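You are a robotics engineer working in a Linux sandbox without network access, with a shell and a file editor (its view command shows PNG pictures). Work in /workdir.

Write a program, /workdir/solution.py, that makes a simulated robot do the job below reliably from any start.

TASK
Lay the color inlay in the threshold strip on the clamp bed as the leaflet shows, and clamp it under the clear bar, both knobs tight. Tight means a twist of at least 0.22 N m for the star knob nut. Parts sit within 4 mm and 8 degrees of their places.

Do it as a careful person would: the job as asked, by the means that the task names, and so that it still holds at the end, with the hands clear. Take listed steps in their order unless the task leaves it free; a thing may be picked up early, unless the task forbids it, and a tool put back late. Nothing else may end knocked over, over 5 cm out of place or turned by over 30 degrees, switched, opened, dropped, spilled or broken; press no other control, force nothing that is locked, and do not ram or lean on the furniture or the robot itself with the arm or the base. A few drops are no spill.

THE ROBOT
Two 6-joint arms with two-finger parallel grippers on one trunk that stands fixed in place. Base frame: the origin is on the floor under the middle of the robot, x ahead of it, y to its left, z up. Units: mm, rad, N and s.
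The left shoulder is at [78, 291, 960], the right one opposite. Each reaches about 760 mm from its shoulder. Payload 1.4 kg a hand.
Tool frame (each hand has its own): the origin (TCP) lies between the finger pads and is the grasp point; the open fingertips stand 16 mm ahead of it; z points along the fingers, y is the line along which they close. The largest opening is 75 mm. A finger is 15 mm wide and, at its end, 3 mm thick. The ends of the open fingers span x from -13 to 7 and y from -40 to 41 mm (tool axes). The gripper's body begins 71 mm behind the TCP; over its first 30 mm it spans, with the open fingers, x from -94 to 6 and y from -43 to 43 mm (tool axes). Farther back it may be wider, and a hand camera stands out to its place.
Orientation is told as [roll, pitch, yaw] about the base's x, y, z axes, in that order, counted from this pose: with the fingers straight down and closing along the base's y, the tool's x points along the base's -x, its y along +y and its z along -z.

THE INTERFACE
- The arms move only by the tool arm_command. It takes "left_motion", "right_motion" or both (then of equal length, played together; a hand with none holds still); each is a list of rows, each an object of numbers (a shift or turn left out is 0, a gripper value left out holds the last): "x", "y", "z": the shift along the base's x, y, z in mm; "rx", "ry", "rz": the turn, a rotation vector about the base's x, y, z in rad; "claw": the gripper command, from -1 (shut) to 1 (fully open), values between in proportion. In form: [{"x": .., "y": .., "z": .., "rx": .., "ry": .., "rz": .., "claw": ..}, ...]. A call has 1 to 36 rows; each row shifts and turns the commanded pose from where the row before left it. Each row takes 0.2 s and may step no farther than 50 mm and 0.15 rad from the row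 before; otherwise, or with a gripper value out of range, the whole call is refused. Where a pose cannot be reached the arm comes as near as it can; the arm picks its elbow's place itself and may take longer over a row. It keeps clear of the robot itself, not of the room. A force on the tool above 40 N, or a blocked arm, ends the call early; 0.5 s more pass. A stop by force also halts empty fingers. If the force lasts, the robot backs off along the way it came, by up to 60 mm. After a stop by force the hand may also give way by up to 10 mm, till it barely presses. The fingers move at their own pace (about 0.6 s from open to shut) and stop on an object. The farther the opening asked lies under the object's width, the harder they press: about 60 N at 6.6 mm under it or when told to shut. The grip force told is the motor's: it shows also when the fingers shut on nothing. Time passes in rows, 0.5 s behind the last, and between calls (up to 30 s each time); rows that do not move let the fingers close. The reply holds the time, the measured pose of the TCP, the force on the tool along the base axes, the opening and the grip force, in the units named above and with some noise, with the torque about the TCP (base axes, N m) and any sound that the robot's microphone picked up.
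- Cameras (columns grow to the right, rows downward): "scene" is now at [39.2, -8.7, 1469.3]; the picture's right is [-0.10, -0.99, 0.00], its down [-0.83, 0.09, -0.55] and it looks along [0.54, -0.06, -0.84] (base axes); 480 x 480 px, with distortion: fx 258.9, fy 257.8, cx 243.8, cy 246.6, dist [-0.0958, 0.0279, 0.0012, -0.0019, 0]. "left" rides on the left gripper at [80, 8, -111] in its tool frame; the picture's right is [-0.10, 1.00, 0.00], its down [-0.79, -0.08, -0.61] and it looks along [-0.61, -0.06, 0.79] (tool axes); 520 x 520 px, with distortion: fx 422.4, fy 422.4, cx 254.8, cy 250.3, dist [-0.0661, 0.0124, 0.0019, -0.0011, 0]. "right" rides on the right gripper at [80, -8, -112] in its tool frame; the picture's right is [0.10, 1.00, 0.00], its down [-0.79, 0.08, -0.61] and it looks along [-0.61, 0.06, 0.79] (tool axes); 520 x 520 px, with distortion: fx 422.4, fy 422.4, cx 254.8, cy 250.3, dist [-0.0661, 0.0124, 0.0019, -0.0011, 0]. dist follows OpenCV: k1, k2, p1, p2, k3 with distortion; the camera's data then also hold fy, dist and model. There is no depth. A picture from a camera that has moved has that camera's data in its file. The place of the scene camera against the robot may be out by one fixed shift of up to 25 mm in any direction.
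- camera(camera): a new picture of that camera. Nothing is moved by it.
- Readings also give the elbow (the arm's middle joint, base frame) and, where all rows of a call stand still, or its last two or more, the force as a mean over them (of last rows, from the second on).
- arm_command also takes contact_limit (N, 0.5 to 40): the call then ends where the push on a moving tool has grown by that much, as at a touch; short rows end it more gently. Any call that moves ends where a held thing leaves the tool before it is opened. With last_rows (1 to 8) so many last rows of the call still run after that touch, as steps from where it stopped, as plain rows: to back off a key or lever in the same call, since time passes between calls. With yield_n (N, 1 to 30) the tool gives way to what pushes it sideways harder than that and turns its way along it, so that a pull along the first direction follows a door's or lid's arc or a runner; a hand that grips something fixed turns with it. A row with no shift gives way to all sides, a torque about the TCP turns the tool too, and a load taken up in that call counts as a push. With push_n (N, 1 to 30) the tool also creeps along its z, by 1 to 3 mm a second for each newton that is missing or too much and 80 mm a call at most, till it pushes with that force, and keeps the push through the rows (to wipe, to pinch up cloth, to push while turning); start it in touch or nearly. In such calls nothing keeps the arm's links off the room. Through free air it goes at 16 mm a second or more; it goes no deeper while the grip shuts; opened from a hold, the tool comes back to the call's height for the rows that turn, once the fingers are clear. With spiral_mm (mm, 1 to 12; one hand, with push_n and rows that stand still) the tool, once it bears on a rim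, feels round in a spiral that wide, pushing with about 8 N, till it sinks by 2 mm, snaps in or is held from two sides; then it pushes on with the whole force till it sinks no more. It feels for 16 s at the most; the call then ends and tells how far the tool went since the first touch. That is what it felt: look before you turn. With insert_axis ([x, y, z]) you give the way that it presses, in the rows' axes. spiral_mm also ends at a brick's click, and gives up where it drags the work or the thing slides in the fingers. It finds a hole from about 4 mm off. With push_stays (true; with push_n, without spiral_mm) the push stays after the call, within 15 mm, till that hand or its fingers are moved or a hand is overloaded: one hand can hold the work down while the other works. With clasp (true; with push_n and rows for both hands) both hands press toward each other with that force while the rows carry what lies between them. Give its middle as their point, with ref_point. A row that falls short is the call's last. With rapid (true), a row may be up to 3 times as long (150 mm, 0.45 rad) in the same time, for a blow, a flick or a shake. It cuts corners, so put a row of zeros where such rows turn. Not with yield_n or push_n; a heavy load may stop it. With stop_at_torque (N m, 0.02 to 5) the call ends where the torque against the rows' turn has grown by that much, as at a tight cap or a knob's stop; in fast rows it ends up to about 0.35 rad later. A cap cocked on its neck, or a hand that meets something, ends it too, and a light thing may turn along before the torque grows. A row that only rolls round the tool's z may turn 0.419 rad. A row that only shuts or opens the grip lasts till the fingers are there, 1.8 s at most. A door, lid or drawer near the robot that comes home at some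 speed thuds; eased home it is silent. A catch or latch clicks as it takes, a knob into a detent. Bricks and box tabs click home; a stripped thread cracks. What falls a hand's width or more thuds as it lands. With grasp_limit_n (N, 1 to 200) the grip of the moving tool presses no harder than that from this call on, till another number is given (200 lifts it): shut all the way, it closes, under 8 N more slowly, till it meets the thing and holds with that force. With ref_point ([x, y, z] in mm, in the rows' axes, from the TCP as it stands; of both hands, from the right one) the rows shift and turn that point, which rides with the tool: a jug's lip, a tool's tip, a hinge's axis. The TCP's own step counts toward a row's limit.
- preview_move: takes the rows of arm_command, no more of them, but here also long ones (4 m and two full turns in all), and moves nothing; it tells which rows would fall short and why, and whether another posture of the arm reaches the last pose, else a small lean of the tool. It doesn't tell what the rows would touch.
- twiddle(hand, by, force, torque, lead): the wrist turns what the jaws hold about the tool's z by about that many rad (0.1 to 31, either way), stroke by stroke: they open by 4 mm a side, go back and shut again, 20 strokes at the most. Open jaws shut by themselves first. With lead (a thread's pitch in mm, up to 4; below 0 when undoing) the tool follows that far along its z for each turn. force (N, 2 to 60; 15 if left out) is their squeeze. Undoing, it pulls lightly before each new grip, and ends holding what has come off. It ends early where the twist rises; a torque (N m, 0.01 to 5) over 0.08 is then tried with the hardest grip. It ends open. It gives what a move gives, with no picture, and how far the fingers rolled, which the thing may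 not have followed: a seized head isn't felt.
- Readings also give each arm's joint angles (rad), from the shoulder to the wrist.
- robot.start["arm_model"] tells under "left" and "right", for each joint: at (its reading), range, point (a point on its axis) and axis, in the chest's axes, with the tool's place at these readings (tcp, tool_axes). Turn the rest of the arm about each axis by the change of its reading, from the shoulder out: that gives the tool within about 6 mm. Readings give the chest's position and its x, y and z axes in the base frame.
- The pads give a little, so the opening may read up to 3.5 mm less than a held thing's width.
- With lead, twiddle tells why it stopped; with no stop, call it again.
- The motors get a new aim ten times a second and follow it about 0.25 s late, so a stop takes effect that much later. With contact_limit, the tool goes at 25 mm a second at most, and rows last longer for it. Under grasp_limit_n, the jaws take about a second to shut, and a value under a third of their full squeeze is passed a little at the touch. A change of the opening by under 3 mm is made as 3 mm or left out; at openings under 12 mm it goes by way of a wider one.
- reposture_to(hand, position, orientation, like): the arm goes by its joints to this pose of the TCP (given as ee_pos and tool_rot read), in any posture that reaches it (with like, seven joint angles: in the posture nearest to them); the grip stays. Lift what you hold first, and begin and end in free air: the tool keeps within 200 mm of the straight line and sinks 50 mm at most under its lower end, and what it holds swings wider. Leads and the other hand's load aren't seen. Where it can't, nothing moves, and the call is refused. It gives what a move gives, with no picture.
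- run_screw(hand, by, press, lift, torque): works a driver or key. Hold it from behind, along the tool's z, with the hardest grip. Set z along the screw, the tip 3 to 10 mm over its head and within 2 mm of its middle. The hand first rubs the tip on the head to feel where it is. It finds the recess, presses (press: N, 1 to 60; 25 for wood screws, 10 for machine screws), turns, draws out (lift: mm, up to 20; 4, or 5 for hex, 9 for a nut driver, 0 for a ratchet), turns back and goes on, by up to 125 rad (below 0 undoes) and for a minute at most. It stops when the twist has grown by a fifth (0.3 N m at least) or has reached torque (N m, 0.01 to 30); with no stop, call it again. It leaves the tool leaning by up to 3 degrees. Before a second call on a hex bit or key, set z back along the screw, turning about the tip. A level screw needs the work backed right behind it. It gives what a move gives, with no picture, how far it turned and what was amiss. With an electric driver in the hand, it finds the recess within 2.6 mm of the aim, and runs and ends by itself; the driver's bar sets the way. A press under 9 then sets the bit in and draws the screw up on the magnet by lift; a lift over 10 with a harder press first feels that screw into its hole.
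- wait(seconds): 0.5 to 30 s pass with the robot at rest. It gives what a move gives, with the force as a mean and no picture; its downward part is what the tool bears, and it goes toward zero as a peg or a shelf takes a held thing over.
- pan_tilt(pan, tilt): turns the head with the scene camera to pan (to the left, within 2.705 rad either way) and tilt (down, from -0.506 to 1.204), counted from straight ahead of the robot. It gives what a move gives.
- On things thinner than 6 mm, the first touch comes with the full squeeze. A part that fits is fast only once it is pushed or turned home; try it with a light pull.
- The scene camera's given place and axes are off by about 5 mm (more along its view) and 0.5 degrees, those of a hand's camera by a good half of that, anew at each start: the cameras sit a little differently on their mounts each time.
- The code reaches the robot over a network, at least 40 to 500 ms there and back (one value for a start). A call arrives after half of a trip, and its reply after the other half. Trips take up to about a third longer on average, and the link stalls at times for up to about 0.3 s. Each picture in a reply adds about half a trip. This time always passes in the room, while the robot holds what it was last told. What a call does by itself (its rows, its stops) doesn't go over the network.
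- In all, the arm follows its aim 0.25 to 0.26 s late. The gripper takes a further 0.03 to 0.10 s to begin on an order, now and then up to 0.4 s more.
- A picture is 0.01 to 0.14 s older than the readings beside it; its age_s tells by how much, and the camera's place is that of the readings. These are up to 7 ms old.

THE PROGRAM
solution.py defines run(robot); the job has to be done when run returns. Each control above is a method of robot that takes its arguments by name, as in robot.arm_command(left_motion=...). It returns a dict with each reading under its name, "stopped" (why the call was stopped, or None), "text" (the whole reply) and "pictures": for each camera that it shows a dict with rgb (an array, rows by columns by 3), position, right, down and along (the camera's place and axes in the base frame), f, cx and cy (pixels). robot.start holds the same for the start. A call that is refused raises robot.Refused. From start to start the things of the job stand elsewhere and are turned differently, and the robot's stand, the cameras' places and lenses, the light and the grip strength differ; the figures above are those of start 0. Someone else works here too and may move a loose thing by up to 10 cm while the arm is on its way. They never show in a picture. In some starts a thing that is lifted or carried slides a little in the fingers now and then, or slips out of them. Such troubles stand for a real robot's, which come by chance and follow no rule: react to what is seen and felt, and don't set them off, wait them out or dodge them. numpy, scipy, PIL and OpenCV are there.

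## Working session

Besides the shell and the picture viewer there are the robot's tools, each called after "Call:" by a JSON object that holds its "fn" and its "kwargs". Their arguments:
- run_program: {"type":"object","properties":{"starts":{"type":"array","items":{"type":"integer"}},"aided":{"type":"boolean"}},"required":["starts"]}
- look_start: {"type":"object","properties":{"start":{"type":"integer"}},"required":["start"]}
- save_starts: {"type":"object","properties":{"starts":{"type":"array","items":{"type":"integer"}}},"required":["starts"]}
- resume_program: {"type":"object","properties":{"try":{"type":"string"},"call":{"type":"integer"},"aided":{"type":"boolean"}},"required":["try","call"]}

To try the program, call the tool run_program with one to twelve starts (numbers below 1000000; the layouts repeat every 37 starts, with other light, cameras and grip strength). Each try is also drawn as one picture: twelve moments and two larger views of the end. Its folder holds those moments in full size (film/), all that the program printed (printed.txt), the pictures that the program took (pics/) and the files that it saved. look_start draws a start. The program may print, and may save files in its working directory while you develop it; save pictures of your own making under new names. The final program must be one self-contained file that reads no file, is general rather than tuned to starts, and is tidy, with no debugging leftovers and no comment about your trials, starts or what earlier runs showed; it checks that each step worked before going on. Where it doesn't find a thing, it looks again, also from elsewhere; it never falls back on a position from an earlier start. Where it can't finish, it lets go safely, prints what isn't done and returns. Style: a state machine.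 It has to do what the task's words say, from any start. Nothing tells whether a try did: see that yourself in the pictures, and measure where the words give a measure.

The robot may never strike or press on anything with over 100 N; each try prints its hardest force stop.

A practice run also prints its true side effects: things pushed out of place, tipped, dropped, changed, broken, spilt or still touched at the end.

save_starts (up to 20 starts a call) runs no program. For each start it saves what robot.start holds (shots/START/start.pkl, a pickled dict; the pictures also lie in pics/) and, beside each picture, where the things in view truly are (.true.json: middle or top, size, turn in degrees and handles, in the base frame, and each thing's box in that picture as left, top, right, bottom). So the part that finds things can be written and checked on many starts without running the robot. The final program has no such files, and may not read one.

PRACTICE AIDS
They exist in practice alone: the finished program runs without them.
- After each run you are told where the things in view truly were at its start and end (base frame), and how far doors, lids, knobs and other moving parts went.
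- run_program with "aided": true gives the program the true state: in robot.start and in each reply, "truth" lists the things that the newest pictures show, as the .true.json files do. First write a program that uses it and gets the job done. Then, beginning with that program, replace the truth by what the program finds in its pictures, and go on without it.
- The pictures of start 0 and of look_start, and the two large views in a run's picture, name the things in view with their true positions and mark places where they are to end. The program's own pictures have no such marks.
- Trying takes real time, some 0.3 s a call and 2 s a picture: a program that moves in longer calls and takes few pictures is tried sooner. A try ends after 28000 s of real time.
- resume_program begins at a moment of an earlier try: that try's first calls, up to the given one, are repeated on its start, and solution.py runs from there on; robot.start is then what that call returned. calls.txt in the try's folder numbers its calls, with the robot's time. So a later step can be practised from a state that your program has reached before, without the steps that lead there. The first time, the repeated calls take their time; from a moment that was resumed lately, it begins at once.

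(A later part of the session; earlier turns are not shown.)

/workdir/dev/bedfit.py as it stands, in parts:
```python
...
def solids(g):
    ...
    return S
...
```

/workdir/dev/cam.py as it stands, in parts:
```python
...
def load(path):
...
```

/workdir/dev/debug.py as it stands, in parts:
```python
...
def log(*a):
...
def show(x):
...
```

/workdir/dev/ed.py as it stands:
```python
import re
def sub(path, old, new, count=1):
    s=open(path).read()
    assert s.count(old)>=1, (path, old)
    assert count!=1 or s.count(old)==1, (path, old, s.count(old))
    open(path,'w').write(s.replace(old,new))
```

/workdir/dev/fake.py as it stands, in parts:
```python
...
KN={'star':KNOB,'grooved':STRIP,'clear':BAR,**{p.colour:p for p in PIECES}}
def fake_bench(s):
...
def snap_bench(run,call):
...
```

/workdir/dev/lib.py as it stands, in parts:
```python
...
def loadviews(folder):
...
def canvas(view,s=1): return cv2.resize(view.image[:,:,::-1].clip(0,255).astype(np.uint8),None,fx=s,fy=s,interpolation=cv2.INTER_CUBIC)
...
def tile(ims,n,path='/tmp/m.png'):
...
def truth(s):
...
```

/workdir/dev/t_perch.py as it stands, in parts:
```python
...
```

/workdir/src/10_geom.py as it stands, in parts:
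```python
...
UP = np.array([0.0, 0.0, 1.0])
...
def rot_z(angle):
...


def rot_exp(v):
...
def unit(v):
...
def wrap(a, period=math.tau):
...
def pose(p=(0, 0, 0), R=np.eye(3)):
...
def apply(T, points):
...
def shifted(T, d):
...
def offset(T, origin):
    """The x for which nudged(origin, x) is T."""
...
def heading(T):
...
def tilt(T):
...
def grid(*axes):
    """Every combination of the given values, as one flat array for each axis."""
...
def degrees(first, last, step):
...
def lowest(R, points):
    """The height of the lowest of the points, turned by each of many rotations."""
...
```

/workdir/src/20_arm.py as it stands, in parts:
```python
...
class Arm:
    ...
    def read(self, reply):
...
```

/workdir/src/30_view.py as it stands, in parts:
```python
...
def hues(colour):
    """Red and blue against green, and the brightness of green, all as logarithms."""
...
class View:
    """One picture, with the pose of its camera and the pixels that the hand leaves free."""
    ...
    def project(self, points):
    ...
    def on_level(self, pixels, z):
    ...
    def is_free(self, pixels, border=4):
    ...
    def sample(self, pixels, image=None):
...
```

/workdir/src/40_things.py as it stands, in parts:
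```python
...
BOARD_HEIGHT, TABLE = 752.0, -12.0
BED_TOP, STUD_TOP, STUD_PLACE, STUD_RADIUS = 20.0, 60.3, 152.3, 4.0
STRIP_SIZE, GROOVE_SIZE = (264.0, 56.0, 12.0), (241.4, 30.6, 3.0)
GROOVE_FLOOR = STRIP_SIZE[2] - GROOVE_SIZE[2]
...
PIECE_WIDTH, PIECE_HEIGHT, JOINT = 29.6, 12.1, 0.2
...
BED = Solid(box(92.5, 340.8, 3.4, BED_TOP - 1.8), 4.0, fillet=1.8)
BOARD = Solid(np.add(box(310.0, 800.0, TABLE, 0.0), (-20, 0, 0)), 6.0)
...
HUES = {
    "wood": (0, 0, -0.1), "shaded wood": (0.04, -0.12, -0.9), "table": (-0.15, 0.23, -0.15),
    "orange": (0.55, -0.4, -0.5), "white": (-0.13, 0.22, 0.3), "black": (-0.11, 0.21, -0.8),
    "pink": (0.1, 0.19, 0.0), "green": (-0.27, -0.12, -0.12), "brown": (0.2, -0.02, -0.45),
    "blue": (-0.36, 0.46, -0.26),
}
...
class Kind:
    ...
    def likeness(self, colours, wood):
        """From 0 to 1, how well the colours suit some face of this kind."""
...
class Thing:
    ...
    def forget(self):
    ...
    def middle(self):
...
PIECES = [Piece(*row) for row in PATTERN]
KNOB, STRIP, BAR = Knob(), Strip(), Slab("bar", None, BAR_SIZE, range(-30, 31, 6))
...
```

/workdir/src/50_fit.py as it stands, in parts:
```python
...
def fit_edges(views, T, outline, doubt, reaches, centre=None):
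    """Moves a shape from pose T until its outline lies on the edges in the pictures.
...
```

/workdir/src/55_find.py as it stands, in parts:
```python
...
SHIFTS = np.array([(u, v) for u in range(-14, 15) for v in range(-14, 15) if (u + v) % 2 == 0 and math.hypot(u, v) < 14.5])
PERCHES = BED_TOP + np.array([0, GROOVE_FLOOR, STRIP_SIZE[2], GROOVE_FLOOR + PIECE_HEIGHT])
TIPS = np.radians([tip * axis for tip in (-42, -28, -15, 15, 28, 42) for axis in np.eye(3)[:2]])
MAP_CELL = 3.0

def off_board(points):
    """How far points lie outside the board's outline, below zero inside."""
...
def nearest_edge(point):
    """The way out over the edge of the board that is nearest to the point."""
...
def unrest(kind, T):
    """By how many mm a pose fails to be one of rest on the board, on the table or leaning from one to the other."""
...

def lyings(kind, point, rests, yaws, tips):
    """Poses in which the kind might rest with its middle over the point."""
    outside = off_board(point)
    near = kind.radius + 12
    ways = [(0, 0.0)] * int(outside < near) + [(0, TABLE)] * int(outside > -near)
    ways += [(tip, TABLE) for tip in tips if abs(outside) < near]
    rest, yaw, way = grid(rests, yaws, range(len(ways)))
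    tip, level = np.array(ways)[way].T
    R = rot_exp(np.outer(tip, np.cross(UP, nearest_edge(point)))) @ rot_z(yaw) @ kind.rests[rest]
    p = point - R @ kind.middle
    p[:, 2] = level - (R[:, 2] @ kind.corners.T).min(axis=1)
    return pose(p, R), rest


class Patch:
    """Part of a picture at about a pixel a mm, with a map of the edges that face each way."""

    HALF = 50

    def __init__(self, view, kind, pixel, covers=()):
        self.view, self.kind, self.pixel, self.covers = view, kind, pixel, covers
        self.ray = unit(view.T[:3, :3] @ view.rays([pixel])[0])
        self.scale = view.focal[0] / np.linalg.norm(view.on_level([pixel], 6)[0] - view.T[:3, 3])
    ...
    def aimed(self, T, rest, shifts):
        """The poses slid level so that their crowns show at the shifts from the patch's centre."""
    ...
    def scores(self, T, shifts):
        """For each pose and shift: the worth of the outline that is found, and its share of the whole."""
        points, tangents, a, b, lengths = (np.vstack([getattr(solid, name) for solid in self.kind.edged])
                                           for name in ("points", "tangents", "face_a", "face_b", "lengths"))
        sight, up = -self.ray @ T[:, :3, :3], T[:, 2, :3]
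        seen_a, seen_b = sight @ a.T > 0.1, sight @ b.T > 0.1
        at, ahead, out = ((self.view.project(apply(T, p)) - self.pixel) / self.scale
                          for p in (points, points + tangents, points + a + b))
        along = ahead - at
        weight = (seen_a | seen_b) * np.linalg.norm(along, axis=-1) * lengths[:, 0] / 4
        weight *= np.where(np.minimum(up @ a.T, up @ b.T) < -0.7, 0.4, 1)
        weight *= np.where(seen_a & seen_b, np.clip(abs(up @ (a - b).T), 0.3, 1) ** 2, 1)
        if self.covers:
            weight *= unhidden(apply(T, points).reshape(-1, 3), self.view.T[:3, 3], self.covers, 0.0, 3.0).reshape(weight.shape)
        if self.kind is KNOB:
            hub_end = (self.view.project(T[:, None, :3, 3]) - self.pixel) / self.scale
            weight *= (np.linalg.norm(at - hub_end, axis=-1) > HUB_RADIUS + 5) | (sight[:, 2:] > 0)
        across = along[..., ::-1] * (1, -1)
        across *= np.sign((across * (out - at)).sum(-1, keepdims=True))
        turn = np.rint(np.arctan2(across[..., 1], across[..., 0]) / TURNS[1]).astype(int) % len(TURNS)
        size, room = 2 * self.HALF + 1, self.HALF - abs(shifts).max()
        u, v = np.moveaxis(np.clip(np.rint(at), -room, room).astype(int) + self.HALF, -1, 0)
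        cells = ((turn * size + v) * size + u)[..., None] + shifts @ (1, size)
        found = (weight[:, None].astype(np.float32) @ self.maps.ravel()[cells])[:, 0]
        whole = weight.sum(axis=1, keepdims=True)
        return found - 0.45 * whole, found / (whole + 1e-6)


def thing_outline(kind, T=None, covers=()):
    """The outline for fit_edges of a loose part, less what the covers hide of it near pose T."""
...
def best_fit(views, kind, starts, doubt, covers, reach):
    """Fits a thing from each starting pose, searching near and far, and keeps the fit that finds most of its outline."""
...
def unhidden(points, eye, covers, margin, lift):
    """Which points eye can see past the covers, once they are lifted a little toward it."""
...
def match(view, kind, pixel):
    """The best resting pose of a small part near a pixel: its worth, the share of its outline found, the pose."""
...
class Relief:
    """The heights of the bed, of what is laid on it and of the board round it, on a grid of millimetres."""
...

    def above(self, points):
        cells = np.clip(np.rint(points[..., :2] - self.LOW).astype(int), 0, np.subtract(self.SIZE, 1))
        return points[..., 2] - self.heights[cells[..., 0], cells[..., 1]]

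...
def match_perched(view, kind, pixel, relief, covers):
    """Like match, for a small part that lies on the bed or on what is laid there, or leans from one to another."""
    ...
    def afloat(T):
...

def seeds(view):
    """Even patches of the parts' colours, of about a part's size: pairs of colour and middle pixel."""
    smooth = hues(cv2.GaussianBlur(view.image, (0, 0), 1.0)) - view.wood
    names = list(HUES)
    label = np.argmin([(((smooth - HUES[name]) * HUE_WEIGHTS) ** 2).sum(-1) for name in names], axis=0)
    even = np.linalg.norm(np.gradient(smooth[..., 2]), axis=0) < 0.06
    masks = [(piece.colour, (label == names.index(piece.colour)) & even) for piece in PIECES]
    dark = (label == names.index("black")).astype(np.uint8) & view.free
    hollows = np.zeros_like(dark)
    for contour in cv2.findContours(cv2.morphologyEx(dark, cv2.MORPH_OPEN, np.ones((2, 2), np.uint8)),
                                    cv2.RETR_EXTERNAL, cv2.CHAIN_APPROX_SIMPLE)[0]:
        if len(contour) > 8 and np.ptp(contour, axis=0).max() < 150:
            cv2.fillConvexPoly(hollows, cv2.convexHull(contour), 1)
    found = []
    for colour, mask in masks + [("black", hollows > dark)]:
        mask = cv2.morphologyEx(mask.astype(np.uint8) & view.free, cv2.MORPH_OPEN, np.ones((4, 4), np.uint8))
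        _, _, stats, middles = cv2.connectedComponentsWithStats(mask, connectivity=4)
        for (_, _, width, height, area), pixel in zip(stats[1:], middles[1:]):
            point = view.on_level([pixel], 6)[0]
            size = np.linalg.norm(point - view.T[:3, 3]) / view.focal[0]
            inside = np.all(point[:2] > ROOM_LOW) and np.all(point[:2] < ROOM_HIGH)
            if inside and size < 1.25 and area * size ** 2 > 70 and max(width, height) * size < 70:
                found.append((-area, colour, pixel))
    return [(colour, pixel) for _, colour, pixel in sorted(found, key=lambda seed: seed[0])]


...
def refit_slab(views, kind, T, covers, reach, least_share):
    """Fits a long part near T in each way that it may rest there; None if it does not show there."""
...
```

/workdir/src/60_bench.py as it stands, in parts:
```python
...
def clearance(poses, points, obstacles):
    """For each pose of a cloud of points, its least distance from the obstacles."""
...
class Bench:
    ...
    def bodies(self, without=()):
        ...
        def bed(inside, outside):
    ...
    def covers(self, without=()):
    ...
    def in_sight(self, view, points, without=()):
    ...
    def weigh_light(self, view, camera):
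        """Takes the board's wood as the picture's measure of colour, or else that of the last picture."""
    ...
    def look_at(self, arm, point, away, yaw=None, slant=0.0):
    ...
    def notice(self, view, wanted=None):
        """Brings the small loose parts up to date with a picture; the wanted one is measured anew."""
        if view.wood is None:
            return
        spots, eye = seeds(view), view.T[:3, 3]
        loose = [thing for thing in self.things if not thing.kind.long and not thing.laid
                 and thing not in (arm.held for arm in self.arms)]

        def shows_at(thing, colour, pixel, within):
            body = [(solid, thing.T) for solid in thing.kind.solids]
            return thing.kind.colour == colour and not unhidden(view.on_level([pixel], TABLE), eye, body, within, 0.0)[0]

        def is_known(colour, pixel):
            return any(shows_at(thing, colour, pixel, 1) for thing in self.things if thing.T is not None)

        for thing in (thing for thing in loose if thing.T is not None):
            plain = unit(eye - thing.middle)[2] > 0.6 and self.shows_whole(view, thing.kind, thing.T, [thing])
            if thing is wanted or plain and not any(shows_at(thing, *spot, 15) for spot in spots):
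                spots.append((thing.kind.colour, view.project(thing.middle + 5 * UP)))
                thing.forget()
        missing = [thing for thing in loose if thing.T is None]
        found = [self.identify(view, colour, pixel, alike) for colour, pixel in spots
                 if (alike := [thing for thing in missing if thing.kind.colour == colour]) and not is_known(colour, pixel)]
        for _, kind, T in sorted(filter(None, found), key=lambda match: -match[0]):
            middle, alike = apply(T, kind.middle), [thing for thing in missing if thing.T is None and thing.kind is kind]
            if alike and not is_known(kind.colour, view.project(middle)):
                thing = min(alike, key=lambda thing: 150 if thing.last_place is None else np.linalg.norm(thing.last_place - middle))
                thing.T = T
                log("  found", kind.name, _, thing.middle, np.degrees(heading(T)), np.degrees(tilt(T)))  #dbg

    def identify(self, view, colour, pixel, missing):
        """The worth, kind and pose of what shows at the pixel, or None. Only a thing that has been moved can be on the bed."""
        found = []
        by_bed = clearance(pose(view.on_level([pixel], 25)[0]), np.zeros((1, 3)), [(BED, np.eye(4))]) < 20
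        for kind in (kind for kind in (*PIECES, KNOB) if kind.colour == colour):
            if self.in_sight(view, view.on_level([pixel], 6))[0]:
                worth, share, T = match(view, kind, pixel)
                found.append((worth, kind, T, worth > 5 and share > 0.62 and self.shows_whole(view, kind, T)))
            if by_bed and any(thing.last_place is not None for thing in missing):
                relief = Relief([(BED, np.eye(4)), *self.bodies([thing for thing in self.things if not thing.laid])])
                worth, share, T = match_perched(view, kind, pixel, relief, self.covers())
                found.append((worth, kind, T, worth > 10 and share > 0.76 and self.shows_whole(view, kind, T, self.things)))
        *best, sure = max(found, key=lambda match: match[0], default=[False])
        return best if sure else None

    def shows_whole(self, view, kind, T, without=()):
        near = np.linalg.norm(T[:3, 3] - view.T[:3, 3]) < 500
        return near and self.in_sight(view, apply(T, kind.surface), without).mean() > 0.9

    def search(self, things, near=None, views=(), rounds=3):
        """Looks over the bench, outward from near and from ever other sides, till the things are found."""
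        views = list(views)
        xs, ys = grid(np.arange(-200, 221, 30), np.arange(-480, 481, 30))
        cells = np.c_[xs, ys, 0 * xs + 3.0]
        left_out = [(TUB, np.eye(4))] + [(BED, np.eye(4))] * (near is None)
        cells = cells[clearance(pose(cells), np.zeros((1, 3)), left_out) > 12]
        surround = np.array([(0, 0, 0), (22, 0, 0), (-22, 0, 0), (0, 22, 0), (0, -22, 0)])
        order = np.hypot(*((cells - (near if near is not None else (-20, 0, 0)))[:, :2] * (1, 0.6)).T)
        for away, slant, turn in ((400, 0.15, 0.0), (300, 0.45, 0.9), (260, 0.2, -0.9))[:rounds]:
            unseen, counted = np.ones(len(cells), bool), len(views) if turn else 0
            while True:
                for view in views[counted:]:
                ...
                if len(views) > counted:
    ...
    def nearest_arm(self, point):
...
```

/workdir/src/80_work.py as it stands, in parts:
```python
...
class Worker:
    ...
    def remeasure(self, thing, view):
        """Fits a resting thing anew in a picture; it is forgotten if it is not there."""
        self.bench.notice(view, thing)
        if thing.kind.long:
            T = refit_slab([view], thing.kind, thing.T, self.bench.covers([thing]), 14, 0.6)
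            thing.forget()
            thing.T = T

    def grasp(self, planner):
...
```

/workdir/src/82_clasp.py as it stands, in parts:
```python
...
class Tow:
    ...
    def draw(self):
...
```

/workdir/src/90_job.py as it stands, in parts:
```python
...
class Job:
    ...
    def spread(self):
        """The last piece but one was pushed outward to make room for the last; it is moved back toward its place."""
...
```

View /tmp/m1.png

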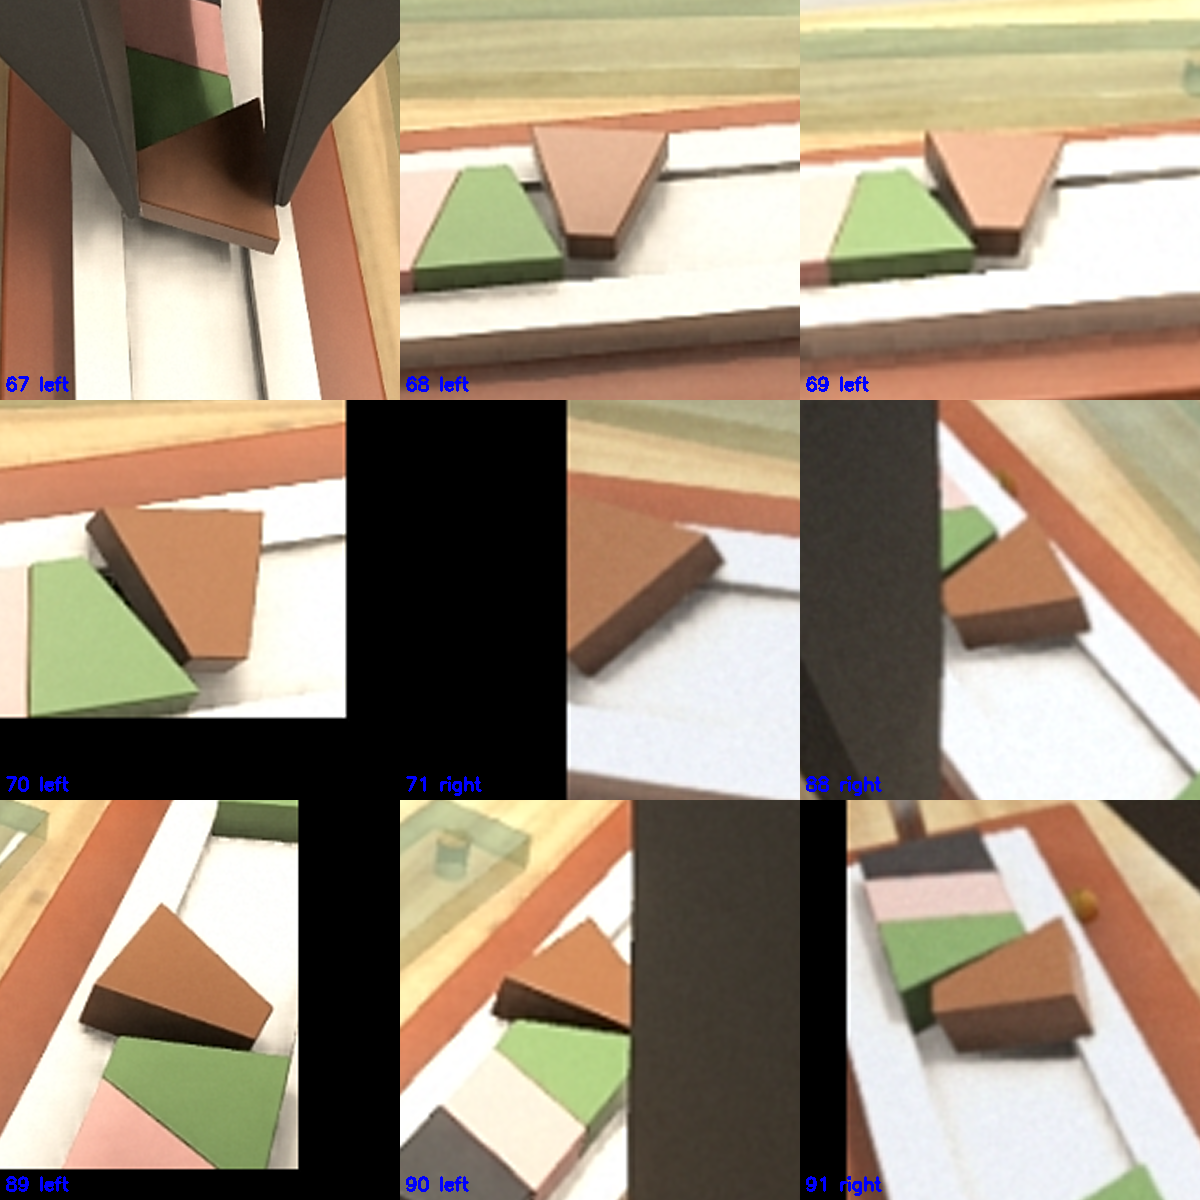

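View /tmp/m.png

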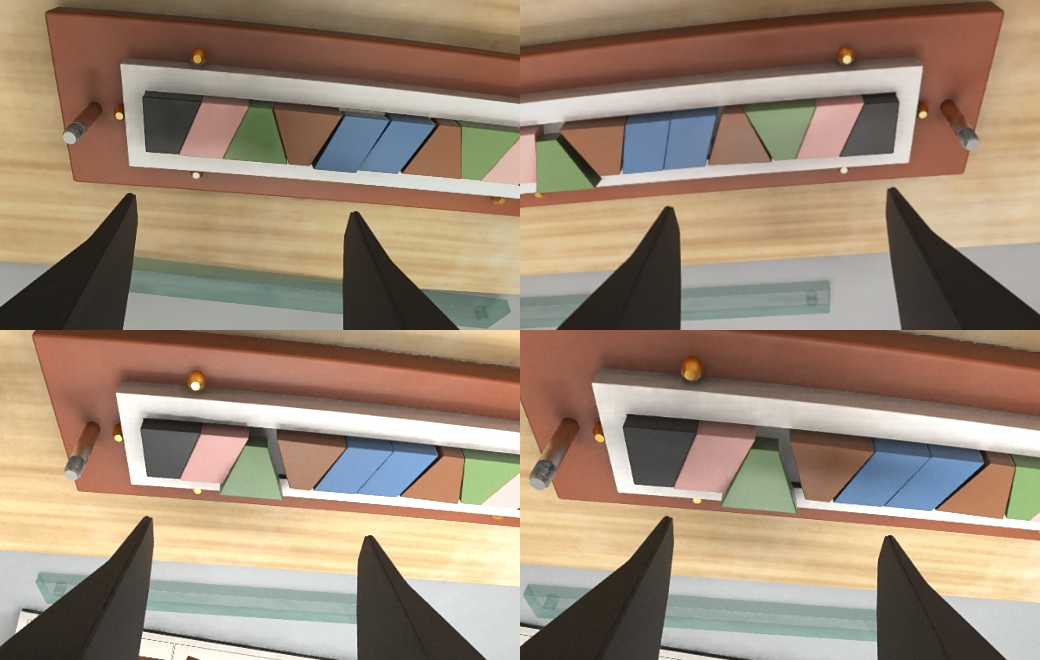

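```bash
cd /workdir && cat > /tmp/t6.py <<'EOF'
exec(open('/workdir/dev/fake.py').read())
V=loadviews('/workdir/runs/039_start11'); b=snap_bench('039_start11',413)
for a in b.arms: a.held=None
p=[t for t in b.things if t.kind.colour=='brown' and t.T is not None and t.middle[2]>30][0]; T0=p.T.copy()
keep=[(t,t.T) for t in b.things]
np.set_printoptions(precision=2)
for i in (68,69,89):
    v=V[i]
    for t,T in keep: t.T=T
    p.forget(); b.weigh_light(v,v.name)
    px=v.project(apply(T0,p.kind.middle+6*UP)); col=v.sample(px[None,None],cv2.blur(v.image,(3,3)))[0,0]
    print('==',i,px,col,hues(col)-v.wood,HUES[p.kind.colour],p.kind.likeness(col,v.wood),[(c_,q.round()) for c_,q in seeds(v) if np.linalg.norm(q-px)<30])
    print('whole',b.shows_whole(v,p.kind,T0,b.things), 'true score',[float(a[0,0]) for a in Patch(v,p.kind,px,b.covers()).scores(T0[None],np.zeros((1,2),int))])
    relief = Relief([(BED, np.eye(4)), *b.bodies([thing for thing in b.things if not thing.laid])])
    r=match_perched(v,p.kind,px,relief,b.covers()); print(r[:2],apply(r[2],p.kind.middle),np.degrees(heading(r[2])),np.degrees(tilt(r[2])))
EOF
python3 /tmp/t6.py
```

```text
== 68 [259.19 164.47] [226.58 181.71 150.19] [ 0.09  0.1  -0.16] (0.2, -0.02, -0.45) 0.7744444093052545 [('pink', array([262., 166.])), ('black', array([261., 155.]))]
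whole True true score [2.780055002989176, 0.5231541329675499]
(np.float64(6.964844749632526), 0.667783218271634) [ 5.84 34.54 41.18] -93.02540965914943 24.109060959100596
== 69 [207.36 269.84] [245.45 191.74 156.74] [ 0.1   0.1  -0.13] (0.2, -0.02, -0.45) 0.8145572667516717 [('pink', array([209., 270.])), ('green', array([234., 260.]))]
whole True true score [-0.45395012652385525, 0.43634200715337434]
(np.float64(4.434694361838627), 0.5993198751799949) [ 5.31 34.13 38.54] -99.2904884019404 12.6349249972606
== 89 [44.35 95.32] [187.74 124.38  82.64] [ 0.27 -0.07 -0.56] (0.2, -0.02, -0.45) 0.9966524964787444 [('brown', array([53., 90.]))]
whole True true score [-8.557794764889874, 0.2502608793747158]
(np.float64(6.074786087281392), 0.583918012615387) [ 5.22 35.66 38.05] -99.10355046391773 0.051504550846504266
```

```bash
cd /workdir && cat >> /tmp/t6.py <<'EOF'
QUIET[0]=False; np.set_printoptions(precision=1)
r=match_perched(v,p.kind,px,relief,b.covers())
pa=Patch(v,p.kind,px,b.covers())
im=canvas(v,4); draw(im,v,p.kind.solids[0],r[2],4,(0,255,0),True)
for s,T in b.covers(): draw(im,v,s,T,4,(255,0,0),False) if len(s.points) else 0
m=cv2.resize(np.vstack([pa.like,pa.maps.max(0)])*255,(300,600)).astype(np.uint8)
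cv2.imwrite('/tmp/m.png',np.hstack([im[100:700,0:500],cv2.cvtColor(m,cv2.COLOR_GRAY2BGR)]))
EOF
python3 /tmp/t6.py | tail -24 | head -12
```

```text
    perch 0 False 5.43 0.57 0.0 [ 5.3 35.9 38.1] -99.38 0.06
    perch 0 False 6.33 0.6 2.14 [ 5.4 32.8 35. ] -106.74 0.11
    perch 0 False -2.99 0.38 0.0 [ 4.3 36.  38.1] -109.92 0.04
    perch 0 False 6.07 0.58 0.0 [ 5.2 35.7 38.1] -99.1 0.05
    perch 0 False 6.61 0.6 2.12 [ 5.  33.1 35. ] -107.0 0.15
    perch 0 False 1.7 0.49 0.0 [ 8.3 30.9 38. ] 11.74 0.06
    perch 0 True -1.2 0.43 0.0 [ 5.4 51.1 52.7] -80.23 27.31
    perch 0 True 2.29 0.5 1.72 [ 3.6 48.  48.4] -91.28 17.73
    perch 0 True 7.64 0.6 0.78 [ 7.4 52.6 51.3] 149.49 15.56
    perch 0 True 0.47 0.46 0.0 [ 3.2 52.6 51. ] -97.45 12.03
    perch 0 True 4.39 0.53 2.07 [ 8.1 50.7 46.9] 144.77 10.36
    perch 0 True 2.81 0.5 0.43 [ 2.7 30.8 43.2] -116.82 40.62
```

View /tmp/m.png

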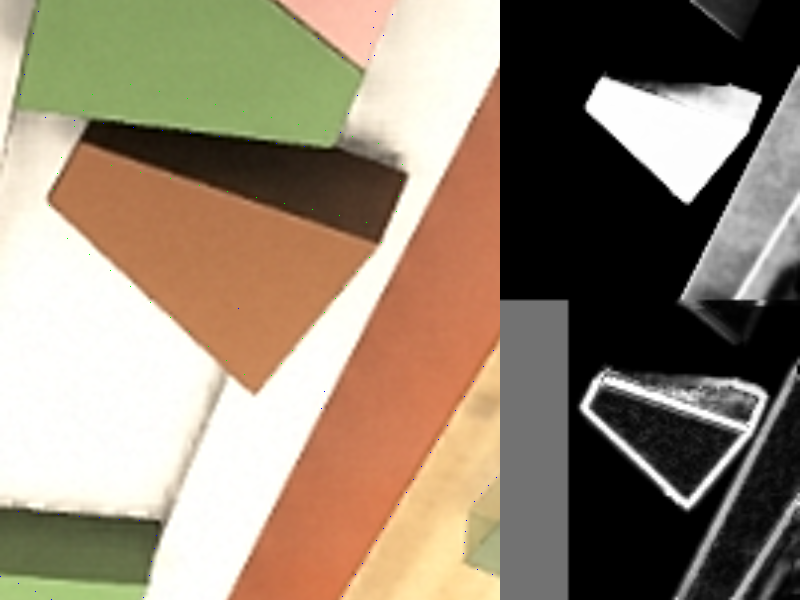

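```bash
cd /workdir && python3 - <<'EOF'
s=open('src/55_find.py').read()
a=s.index('    def above(self, points):'); b=s.index('def seeds')
new='''    def afloat(self, points):
        """By how many mm a body with these points fails to touch, or sinks in."""
        cells = np.clip(np.rint(points[..., :2] - self.LOW).astype(int), 0, np.subtract(self.SIZE, 1))
        return np.maximum(abs((points[..., 2] - self.heights[cells[..., 0], cells[..., 1]]).min(axis=-1)) - 0.5, 0)

    def settled(self, points, T, sight):
        """The nearest pose along the sight at which the points touch."""
        ways = np.arange(-20, 21.0)
        poses = shifted(T, np.outer(ways, sight))
        return poses[np.argmin(self.afloat(apply(poses, points)) + 0.3 * abs(ways))]


def match_perched(view, kind, pixel, relief, covers):
    """Like match, for a small part that lies on the bed or on what is laid there, or leans from one to another."""
    patch, best = Patch(view, kind, pixel, covers), (-math.inf, 0.0, None)
    doubt = spread(3, 3, 1, 0.12, 0.12, 0.15) + np.pad(9 * np.outer(patch.ray, patch.ray), (0, 3))
    for rests in ([0], range(1, len(kind.rests))):
        rest, yaw, tip, level = grid(rests, degrees(0, 352.5, 7.5), range(len(TIPS)), (5, BED_TOP + GROOVE_FLOOR))
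        R = rot_exp(TIPS[tip]) @ rot_z(yaw) @ kind.rests[rest]
        T = patch.aimed(pose(np.outer(level - lowest(R, kind.corners), UP), R), rest, np.zeros((len(R), 2)))
        worth = patch.scores(T, SHIFTS)[0]
        T = patch.aimed(T, rest, SHIFTS[worth.argmax(axis=1)])
        for k, depth in itertools.product(np.argsort(4 * np.linalg.norm(TIPS[tip], axis=1) - worth.max(axis=1))[:6], (-10, 0, 10)):
            fitted = relief.settled(kind.rim, shifted(T[k], depth * patch.ray), patch.ray)
            for reaches in ((4, 3, 2), (3, 2, 2)):
                fitted = fit_edges([view], fitted, thing_outline(kind, fitted, covers), doubt, reaches).T
            value, share = (float(a[0, 0]) for a in patch.scores(fitted[None], np.zeros((1, 2), int)))
            tipped = math.acos(min(kind.rests[rest[k], 2] @ fitted[2, :3], 1))
            value -= 1.5 * (rest[k] > 0) + 4 * tipped + relief.afloat(apply(fitted, kind.rim))
            log("    perch", rest[k], value, share, apply(fitted, kind.middle), np.degrees(heading(fitted)), np.degrees(tilt(fitted)))  #dbg
            best = max(best, (value, share, fitted), key=lambda found: found[0])
        if best[1] > 0.85:
            break
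    return best


'''
s=s[:a]+new+s[b:]
s=s.replace('''PERCHES = BED_TOP + np.array([0, GROOVE_FLOOR, STRIP_SIZE[2], GROOVE_FLOOR + PIECE_HEIGHT])
TIPS = np.radians([tip * axis for tip in (-42, -28, -15, 15, 28, 42) for axis in np.eye(3)[:2]])
''','''TIPS = np.radians([0 * UP, *(tip * axis for tip in (-42, -26, -11, 11, 26, 42) for axis in np.eye(3)[:2])])
''')
open('src/55_find.py','w').write(s)
EOF
python3 /tmp/t6.py | grep -v perch; (timeout 550 python3 dev/t_perch4.py 0 > /tmp/p0.txt 2>&1 &) ; timeout 550 python3 dev/t_perch.py 0 8; sleep 25; cat /tmp/p0.txt
```

```text
== 68 [259.19 164.47] [226.58 181.71 150.19] [ 0.09  0.1  -0.16] (0.2, -0.02, -0.45) 0.7744444093052545 [('pink', array([262., 166.])), ('black', array([261., 155.]))]
whole True true score [2.780055002989176, 0.5231541329675499]
(np.float64(8.833621304206984), 0.6770762635198982) [ 5.67 34.48 37.48] -99.9362205389377 9.11819414441564
== 69 [207.36 269.84] [245.45 191.74 156.74] [ 0.1   0.1  -0.13] (0.2, -0.02, -0.45) 0.8145572667516717 [('pink', array([209., 270.])), ('green', array([234., 260.]))]
whole True true score [-0.45395012652385525, 0.43634200715337434]
(np.float64(4.300621643325088), 0.6093931011188247) [ 2.18 34.74 41.09] -96.45411500267284 23.859354120710446
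== 89 [44.35 95.32] [187.74 124.38  82.64] [ 0.27 -0.07 -0.56] (0.2, -0.02, -0.45) 0.9966524964787444 [('brown', array([53., 90.]))]
whole True true score [-8.557794764889874, 0.2502608793747158]
(np.float64(16.621346023117916), 0.8622042370592118) [ 5.49 36.06 38.38] -98.09557370418294 10.878413903599698
037_start0 34 black off [0.3 0.4 2.9] tilt 9 yaw 1 t 14.8
037_start0 103 blue off [-0.2 -0.5  2.3] tilt 2 yaw 0 t 2.3
037_start10 64 green off [ 4.3 -3.3  2.7] tilt 11 yaw 3 t 2.8
037_start12 41 black off [0.  0.6 2.2] tilt 2 yaw 0 t 14.6
037_start14 62 green off [0.4 1.2 2.7] tilt 2 yaw 1 t 2.9
037_start16 28 black off [0.3 0.4 2.4] tilt 8 yaw 0 t 16.8
037_start16 92 blue off [ 0.1 -1.2  3.4] tilt 9 yaw 1 t 1.5
037_start2 65 green NOT FOUND t 9.1
037_start0 118 black off [ 0.2 -0.6  0.1] tilt 0 yaw -0 t 14.8
037_start0 119 pink off [ 0.6  0.2 -1.2] tilt 1 yaw 0 t 15.1
037_start10 138 green off [-0.6  0.3  0.2] tilt 1 yaw 0 t 2.5
037_start10 139 brown off [-1.3  1.   0.6] tilt 0 yaw 0 t 12.3
037_start12 107 blue off [ 2.3 -0.1  0.5] tilt 9 yaw -0 t 2.0
037_start12 108 black off [-3.8  1.1  3.3] tilt 3 yaw 0 t 48.0
037_start13 92 pink off [-2.8  0.2  4.7] tilt 15 yaw -1 t 7.1
037_start13 93 green off [ 0.5 -0.2 -0.4] tilt 0 yaw -0 t 1.2bash: 14341 Killed                     timeout 550 python3 dev/t_perch.py 0 8
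```

```bash
cd /workdir && python3 - <<'EOF'
exec(open('dev/ed.py').read())
sub('src/55_find.py','''            value -= 1.5 * (rest[k] > 0) + 4 * tipped + relief.afloat(apply(fitted, kind.rim))
''','''            high = np.clip(apply(fitted, kind.rim)[:, 2].min() - BED_TOP - GROOVE_FLOOR, 0, 3)
            value -= 1.5 * (rest[k] > 0) + 5 * tipped + 0.8 * high + relief.afloat(apply(fitted, kind.rim))
''')
sub('src/55_find.py','''        cells = ((turn * size + v) * size + u)[..., None] + shifts @ (1, size)
        found = (weight[:, None].astype(np.float32) @ self.maps.ravel()[cells])[:, 0]
''','''        cells, steps = (turn * size + v) * size + u, shifts @ (1, size)
        found = np.array([w @ self.maps.ravel()[c[:, None] + steps] for w, c in zip(weight.astype(np.float32), cells)])
''')
EOF
python3 /tmp/t6.py | grep -v perch | grep np.; timeout 550 python3 dev/t_perch4.py 0
```

```text
(np.float64(8.620032442307172), 0.6770762635198982) [ 5.67 34.48 37.48] -99.9362205389377 9.11819414441564
(np.float64(3.6284544974955595), 0.6093931011188247) [ 2.18 34.74 41.09] -96.45411500267284 23.859354120710446
(np.float64(16.05258720073839), 0.8622042370592118) [ 5.49 36.06 38.38] -98.09557370418294 10.878413903599698
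037_start0 118 black off [ 0.2 -0.6  0.1] tilt 0 yaw -0 t 19.1
037_start0 119 pink off [ 0.6  0.2 -1.2] tilt 1 yaw 0 t 13.8
037_start10 138 green off [-0.6  0.3  0.2] tilt 1 yaw 0 t 2.6
037_start10 139 brown off [-1.3  1.   0.6] tilt 0 yaw 0 t 13.1
037_start12 107 blue off [ 2.3 -0.1  0.5] tilt 9 yaw -0 t 2.8
037_start12 108 black off [-0.6  0.4 -0. ] tilt 0 yaw 0 t 66.5
037_start13 92 pink off [-2.8  0.2  4.7] tilt 15 yaw -1 t 10.5
037_start13 93 green off [ 0.5 -0.2 -0.4] tilt 0 yaw -0 t 3.6
037_start14 91 brown NOT FOUND t 10.9
037_start14 92 blue NOT FOUND t 0.1
037_start16 99 black off [-0.3 -0.3  0.5] tilt 0 yaw 0 t 59.6
037_start16 100 pink off [ 1.3 -0.1 -1.7] tilt 1 yaw 0 t 28.4
037_start2 110 green NOT FOUND t 14.6
037_start2 111 brown off [-1.3  1.1  1.8] tilt 2 yaw -3 t 13.6
037_start2 112 blue NOT FOUND t 5.1
037_start2 113 pink off [ 0.4 -0.4  2.2] tilt 10 yaw 2 t 1.1
037_start2 165 pink off [ 0.6 -0.2 -1.3] tilt 3 yaw -0 t 6.2
037_start2 166 brown NOT FOUND t 12.4
037_start4 91 brown off [-1.9  0.2  2.5] tilt 1 yaw -0 t 28.9
037_start4 92 blue off [ 0.2 -0.4 -0.4] tilt 4 yaw -1 t 1.1
```

```bash
cd /workdir && python3 - <<'EOF'
exec(open('dev/ed.py').read())
# 1 notice
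s=open('src/60_bench.py').read()
a=s.index("        for thing in (thing for thing in loose if thing.T is not None):"); b=s.index("    def shows_whole(")
s=s[:a]+'''        for thing in (thing for thing in loose if thing.T is not None):
            plain = unit(eye - thing.middle)[2] > 0.6 and self.shows_whole(view, thing.kind, thing.T, [thing])
            if thing is wanted or plain and not any(shows_at(thing, *spot, 15) for spot in spots):
                thing.forget()
        moved = [thing for thing in loose if thing.T is None and thing.last_place is not None]
        spots += [(thing.kind.colour, pixel) for thing in moved if view.is_free(pixel := view.project(thing.last_place + 5 * UP))]
        for on_board in (True, False):
            missing = [thing for thing in loose if thing.T is None]
            found = [self.identify(view, colour, pixel, on_board, alike) for colour, pixel in spots
                     if (alike := [thing for thing in missing if thing.kind.colour == colour]) and not is_known(colour, pixel)
                     and self.in_sight(view, view.on_level([pixel], 6))[0] == on_board]
            for _, kind, T in sorted(filter(None, found), key=lambda match: -match[0]):
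                middle, alike = apply(T, kind.middle), [thing for thing in missing if thing.T is None and thing.kind is kind]
                if alike and not is_known(kind.colour, view.project(middle)):
                    thing = min(alike, key=lambda thing: np.linalg.norm(thing.last_place - middle) if thing in moved else 150)
                    thing.T = T
                    log("  found", kind.name, _, thing.middle, np.degrees(heading(T)), np.degrees(tilt(T)))  #dbg

    def identify(self, view, colour, pixel, on_board, missing):
        """The worth, kind and pose of what shows at the pixel, or None. Only a thing that has been moved can be on the bed."""
        found = []
        by_bed = clearance(pose(view.on_level([pixel], 25)[0]), np.zeros((1, 3)), [(BED, np.eye(4))]) < 20
        for kind in (kind for kind in (*PIECES, KNOB) if kind.colour == colour):
            if on_board:
                worth, share, T = match(view, kind, pixel)
                found.append((worth + 1.5, kind, T, worth > 5 and share > 0.62 and self.shows_whole(view, kind, T)))
            if by_bed and any(thing.kind is kind and thing.last_place is not None for thing in missing):
                relief = Relief([(BED, np.eye(4)), *self.bodies([thing for thing in self.things if not thing.laid])])
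                worth, share, T = match_perched(view, kind, pixel, relief, self.covers())
                found.append((worth, kind, T, worth > 8 and share > 0.72 and self.shows_whole(view, kind, T, self.things)))
        *best, sure = max(found, key=lambda match: match[0], default=[False])
        return best if sure else None

'''+s[b:]
open('src/60_bench.py','w').write(s)

# 3 search
sub('src/60_bench.py','''        views = list(views)
        xs, ys''','''        views = list(views)
        if near is not None and near[2] > BED_TOP:
            for away, yaw, slant in ((230, 0.0, 0.2), (210, 1.2, 0.5), (210, -1.2, 0.5)):
                if any(thing.T is None and not thing.kind.long for thing in things):
                    if view := self.look_at(self.nearest_arm(near), (*near[:2], BED_TOP + 15), away, yaw, slant):
                        self.notice(view)
        xs, ys''')

# 2 remeasure
sub('src/80_work.py','''        self.bench.notice(view, thing)
        if thing.kind.long:
            T = refit_slab([view], thing.kind, thing.T, self.bench.covers([thing]), 14, 0.6)
            thing.forget()
            thing.T = T
''','''        before = thing.T
        self.bench.notice(view, thing)
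        if thing.kind.long:
            thing.forget()
            thing.T = refit_slab([view], thing.kind, before, self.bench.covers(), 14, 0.6)
        elif thing.T is None:
            fit = best_fit([view], thing.kind, [before], spread(3, 3, 1.5, 0.05, 0.05, 0.1), self.bench.covers(), 6)
            log("  refit", fit.share, fit.count, show(offset(fit.T, before)))  #dbg
            thing.T = fit.T if fit.share > 0.75 and fit.count > 15 else None
''')

# 4 lyings
s=open('src/55_find.py').read()
a=s.index("def lyings("); b=s.index("class Patch")
s=s[:a]+'''def lyings(kind, point, rests, yaws, tips):
    """Poses in which the kind might rest with its middle over the point.

    It tips about the board's edge, or a piece about one of its own two edges that face out most.
    """
    outside, near = off_board(point), kind.radius + 12
    ways = [(0, 0.0, 0)] * int(outside < near) + [(0, TABLE, 0)] * int(outside > -near)
    ways += [(tip, TABLE, hinge) for tip in tips for hinge in range(3 if kind in PIECES else 1) if abs(outside) < near]
    rest, yaw, way = grid(rests, yaws, range(len(ways)))
    tip, level, hinge = np.array(ways)[way].T
    R, out = rot_z(yaw) @ kind.rests[rest], nearest_edge(point)
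    faces = kind.solids[0].planes[:, :3] @ np.swapaxes(R, 1, 2)
    own = faces[np.arange(len(R)), np.argsort(faces @ out, axis=1)[np.arange(len(R)), -hinge.astype(int)]]
    R = rot_exp(tip[:, None] * unit(np.cross(UP, np.where(hinge[:, None] > 0, own, out)))) @ R
    p = point - R @ kind.middle
    p[:, 2] = level - (R[:, 2] @ kind.corners.T).min(axis=1)
    keep = (hinge == 0) | (abs(own @ out - 0.8) < 0.185)
    return pose(p, R)[keep], rest[keep]


'''+s[b:]
open('src/55_find.py','w').write(s)
EOF
cat > /tmp/t7.py <<'EOF'
exec(open('/workdir/dev/fake.py').read())
V=loadviews('/workdir/runs/039_start3'); b=snap_bench('039_start3',295)
for a in b.arms: a.held=None
p=min([t for t in b.things if t.kind.colour=='brown' and t.T is not None],key=lambda t:np.linalg.norm(t.middle-(146,-214,2))); T0=p.T.copy()
print(p.middle,np.degrees(heading(T0)),np.degrees(tilt(T0)))
ims=[]
for v in V[1:75]:
    px=v.project(np.array([146,-214,6.]))
    if not v.is_free(px,30) or v.name=='scene': continue
    b.weigh_light(v,v.name); t0=time.time()
    w,s,T=match(v,p.kind,px)
    print(v.index,'%.1f %.2f'%(w,s),apply(T,p.kind.middle),round(np.degrees(heading(T))),round(np.degrees(tilt(T))),T[:3,2].round(2)*10,'d%.0f t%.1f'%(np.linalg.norm(v.T[:3,3]-T[:3,3]),time.time()-t0))
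EOF
python3 /tmp/t7.py
```

```text
[ 139.4 -214.5    5.3] -100.54969514038108 45.3223043662614
8 5.3 0.59 [ 142.8 -215.4    2.9] 69 46 [ 6.7 -2.6  6.9] d559 t0.2
12 2.1 0.52 [ 143.2 -214.5    2.8] 63 46 [ 6.4 -3.3  7. ] d413 t0.2
13 10.0 0.86 [ 140.8 -215.     3.3] 115 46 [ 7.2 -0.2  6.9] d538 t0.2
16 7.5 0.73 [ 137.5 -214.8    5.3] -100 46 [ 7.2 -0.2  7. ] d636 t0.2
18 4.3 0.67 [ 148.  -215.4    1.3] -110 35 [ 5.4 -2.   8.2] d352 t0.2
20 9.4 0.79 [ 139.9 -221.4    3.6] 107 46 [ 7.2 -0.1  6.9] d556 t0.2
41 9.6 0.95 [ 146.8 -215.2    2. ] -112 37 [ 5.6 -2.3  8. ] d303 t0.2
65 9.1 0.74 [ 139.2 -219.7    3.7] 5 46 [ 7.2 -0.5  6.9] d224 t0.2
66 -3.3 0.28 [ 147.6 -226.     1.3] 74 34 [ 5.4 -1.5  8.3] d220 t0.2
70 -0.6 0.42 [ 147.5 -224.    -0.4] 134 37 [ 5.6 -2.1  8. ] d187 t0.2
71 8.4 0.82 [ 148.2 -214.3    0.5] -110 32 [ 5.  -1.7  8.5] d412 t0.2
72 -1.3 0.38 [ 150.6 -225.6   -1.2] 138 30 [ 4.7 -1.5  8.7] d179 t0.2
73 7.3 0.78 [ 149.7 -217.9   -1.2] 4 30 [ 4.7 -1.8  8.6] d416 t0.2
74 10.4 0.81 [ 139.6 -219.1    2.6] 13 46 [ 7.2 -0.4  7. ] d174 t0.2
```

```bash
cd /workdir && cat >> /tmp/t7.py <<'EOF'
print()
v=V[41]; px=v.project(np.array([146,-214,6.])); b.weigh_light(v,v.name); Tt=match(v,p.kind,px)[2]
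for i in (65,66,70,72,74,73):
    v=V[i]; b.weigh_light(v,v.name); px=v.project(apply(Tt,p.kind.middle+5*UP))
    fit=best_fit([v],p.kind,[Tt],spread(3,3,1.5,.05,.05,.1),[(BOARD,pose(-2*UP))],6)
    pa=Patch(v,p.kind,px)
    print(i,fit.share,fit.count,show(offset(fit.T,Tt)),[round(float(a[0,0]),2) for a in pa.scores(fit.T[None],np.zeros((1,2),int))],unrest(p.kind,fit.T), 'sight',unit(v.T[:3,3]-Tt[:3,3]))
    im=canvas(v,3); draw(im,v,p.kind.solids[0],fit.T,3,(0,255,0),True)
    u,w=(px*3).astype(int); im=np.pad(im,((150,150),(150,150),(0,0)))[w:w+300,u:u+300]
    ims.append(np.vstack([im,cv2.cvtColor(cv2.resize(np.hstack([pa.like,pa.maps.max(0)])*255,(300,150)).astype(np.uint8),cv2.COLOR_GRAY2BGR)]))
tile(ims,3)
EOF
python3 /tmp/t7.py | tail -6
```

```text
65 0.9696969696969697 32 [ 0.1  0.3  0.1 -1.5 -1.6  2.6] [8.68, 0.94] 1.3561788058911983 sight [-0.8 -0.1  0.6]
66 0.0 0 [0. 0. 0. 0. 0. 0.] [-3.14, 0.28] 1.1381492724722222 sight [-0.8 -0.   0.6]
70 0.6590909090909091 29 [ 0.1 -0.2  0.4 -1.  -1.2  2.7] [-0.63, 0.42] 1.794866487212241 sight [-0.8  0.2  0.6]
72 0.5263157894736842 30 [-1.3  0.5  0.1 -0.2 -1.7  0.5] [-1.23, 0.39] 0.5751026458928367 sight [-0.8  0.3  0.6]
74 0.9696969696969697 32 [-1.   0.3  0.  -1.5 -1.7  2.9] [9.86, 0.95] 1.1064767936704114 sight [-0.8 -0.1  0.6]
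73 0.8983050847457628 53 [ 0.5  0.7  0.2 -0.8 -2.1  2.2] [8.63, 0.83] 1.5106132807670474 sight [-0.6 -0.   0.8]
```

View /tmp/m.png

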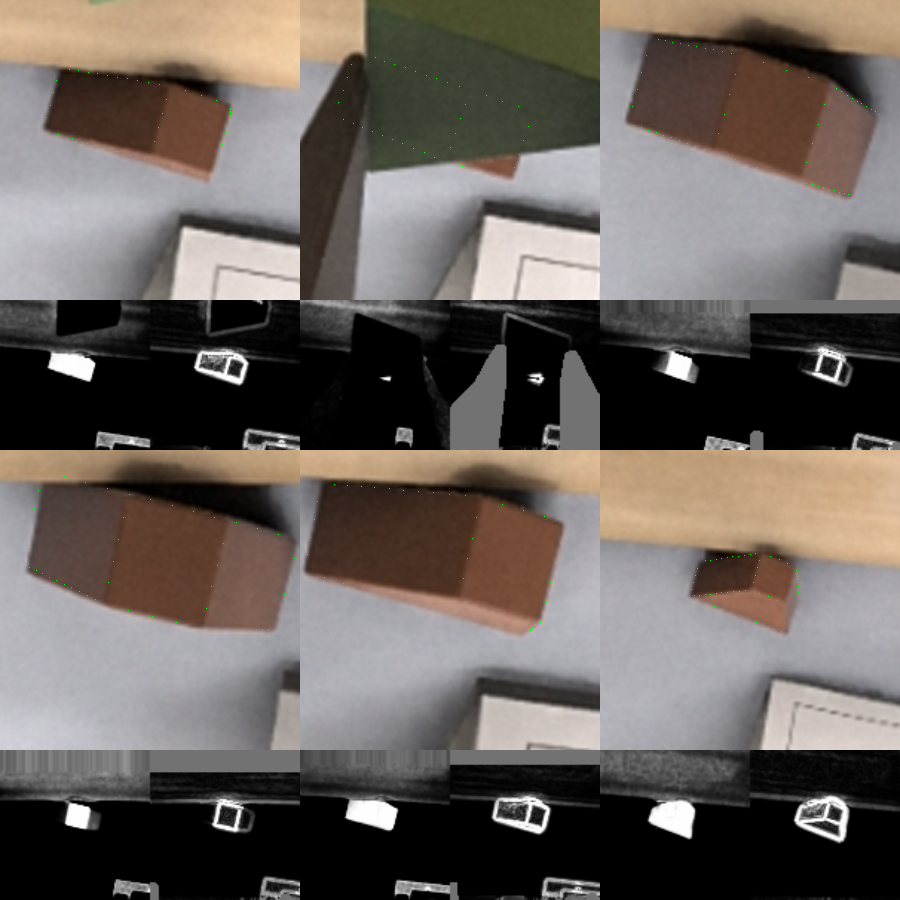

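```bash
cd /workdir && cat > dev/t_lean.py <<'EOF'
# match on every recorded view of every leaning (or sampled level) piece, against the truth of the start
exec(open('/workdir/dev/fake.py').read())
import os
if sys.argv[1]=='make':
    cases=[]
    for s in range(20):
        runs=sorted(glob.glob(f'/workdir/runs/03[79]_start{s}'))
        if not runs: continue
        V=loadviews(runs[-1]); b=fake_bench(s)
        for t in truth(s):
            n=t['name'].split()[0]
            if n not in KN or KN[n].long: continue
            if abs(off_board(t['p']))>30: continue
            got=0
            for v in V[1:]:
                px=v.project(t['p']+4*UP); d=np.linalg.norm(v.T[:3,3]-t['p'])
                if v.name=='scene' or not v.is_free(px,30) or d>480: continue
                if not v.is_free(px+np.array([(25,0),(-25,0),(0,25),(0,-25)])*420/d).all(): continue
                if v.d['opening']<70 or not unhidden((t['p']+np.zeros((1,3))),v.T[:3,3],[(BED,np.eye(4))],12,0)[0]: continue
                b.weigh_light(v,v.name)
                if v.wood is None: continue
                sp=[q for c,q in seeds(v) if c==KN[n].colour and np.linalg.norm(q-px)<15*420/d]
                if not sp: continue
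                dd={k:x for k,x in v.d.items()}
                cases.append(dict(s=s,n=n,t=t,view=dd,px=sp[0],wood=v.wood,i=v.index,d=d)); got+=1
                if got>=7: break
        print(s,len(cases),flush=True)
    pickle.dump(cases,open('/tmp/lean_cases.pkl','wb'))
else:
    if len(sys.argv)>2: exec(open(sys.argv[2]).read())
    res=collections.defaultdict(list)
    for c in pickle.load(open('/tmp/lean_cases.pkl','rb')):
        d=c['view']; t=d['told']
        v=View(dict(rgb=d['rgb'],f=d['focal'][0],fy=d['focal'][1],cx=d['centre'][0],cy=d['centre'][1],dist=d['dist'],position=t[:3,3],right=t[:3,0],down=t[:3,1],along=t[:3,2]),d['T'])
        v.free=np.unpackbits(d['free']).reshape(v.free.shape); v.wood=c['wood']
        k=KN[c['n']]; w,sh,T=match(v,k,c['px']); tr=c['t']
        yaw=np.radians(tr['yaw']+(180 if c['n'] in('brown','green','black') else 0))
        dy=abs(np.degrees(wrap(heading(T)-yaw,k.period))); dp=np.linalg.norm((apply(T,k.middle)-tr['p']))
        good=(dy<15 or k is KNOB) and abs(np.degrees(tilt(T))-tr['tilt'])<9
        sure=w>5 and sh>0.62
        res[(c['s'],c['n'],tr['tilt'])].append(('+' if good else 'X') if sure else ('.' if good else 'x'))
    tot=collections.Counter(x for r in res.values() for x in r)
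    print(' '.join('%d:%s:%d:%s'%(*k,''.join(r)) for k,r in res.items() if set(r)!={'+'})); print(tot)
EOF
timeout 570 python3 dev/t_lean.py make | tail -1
```

```text
18 243
```

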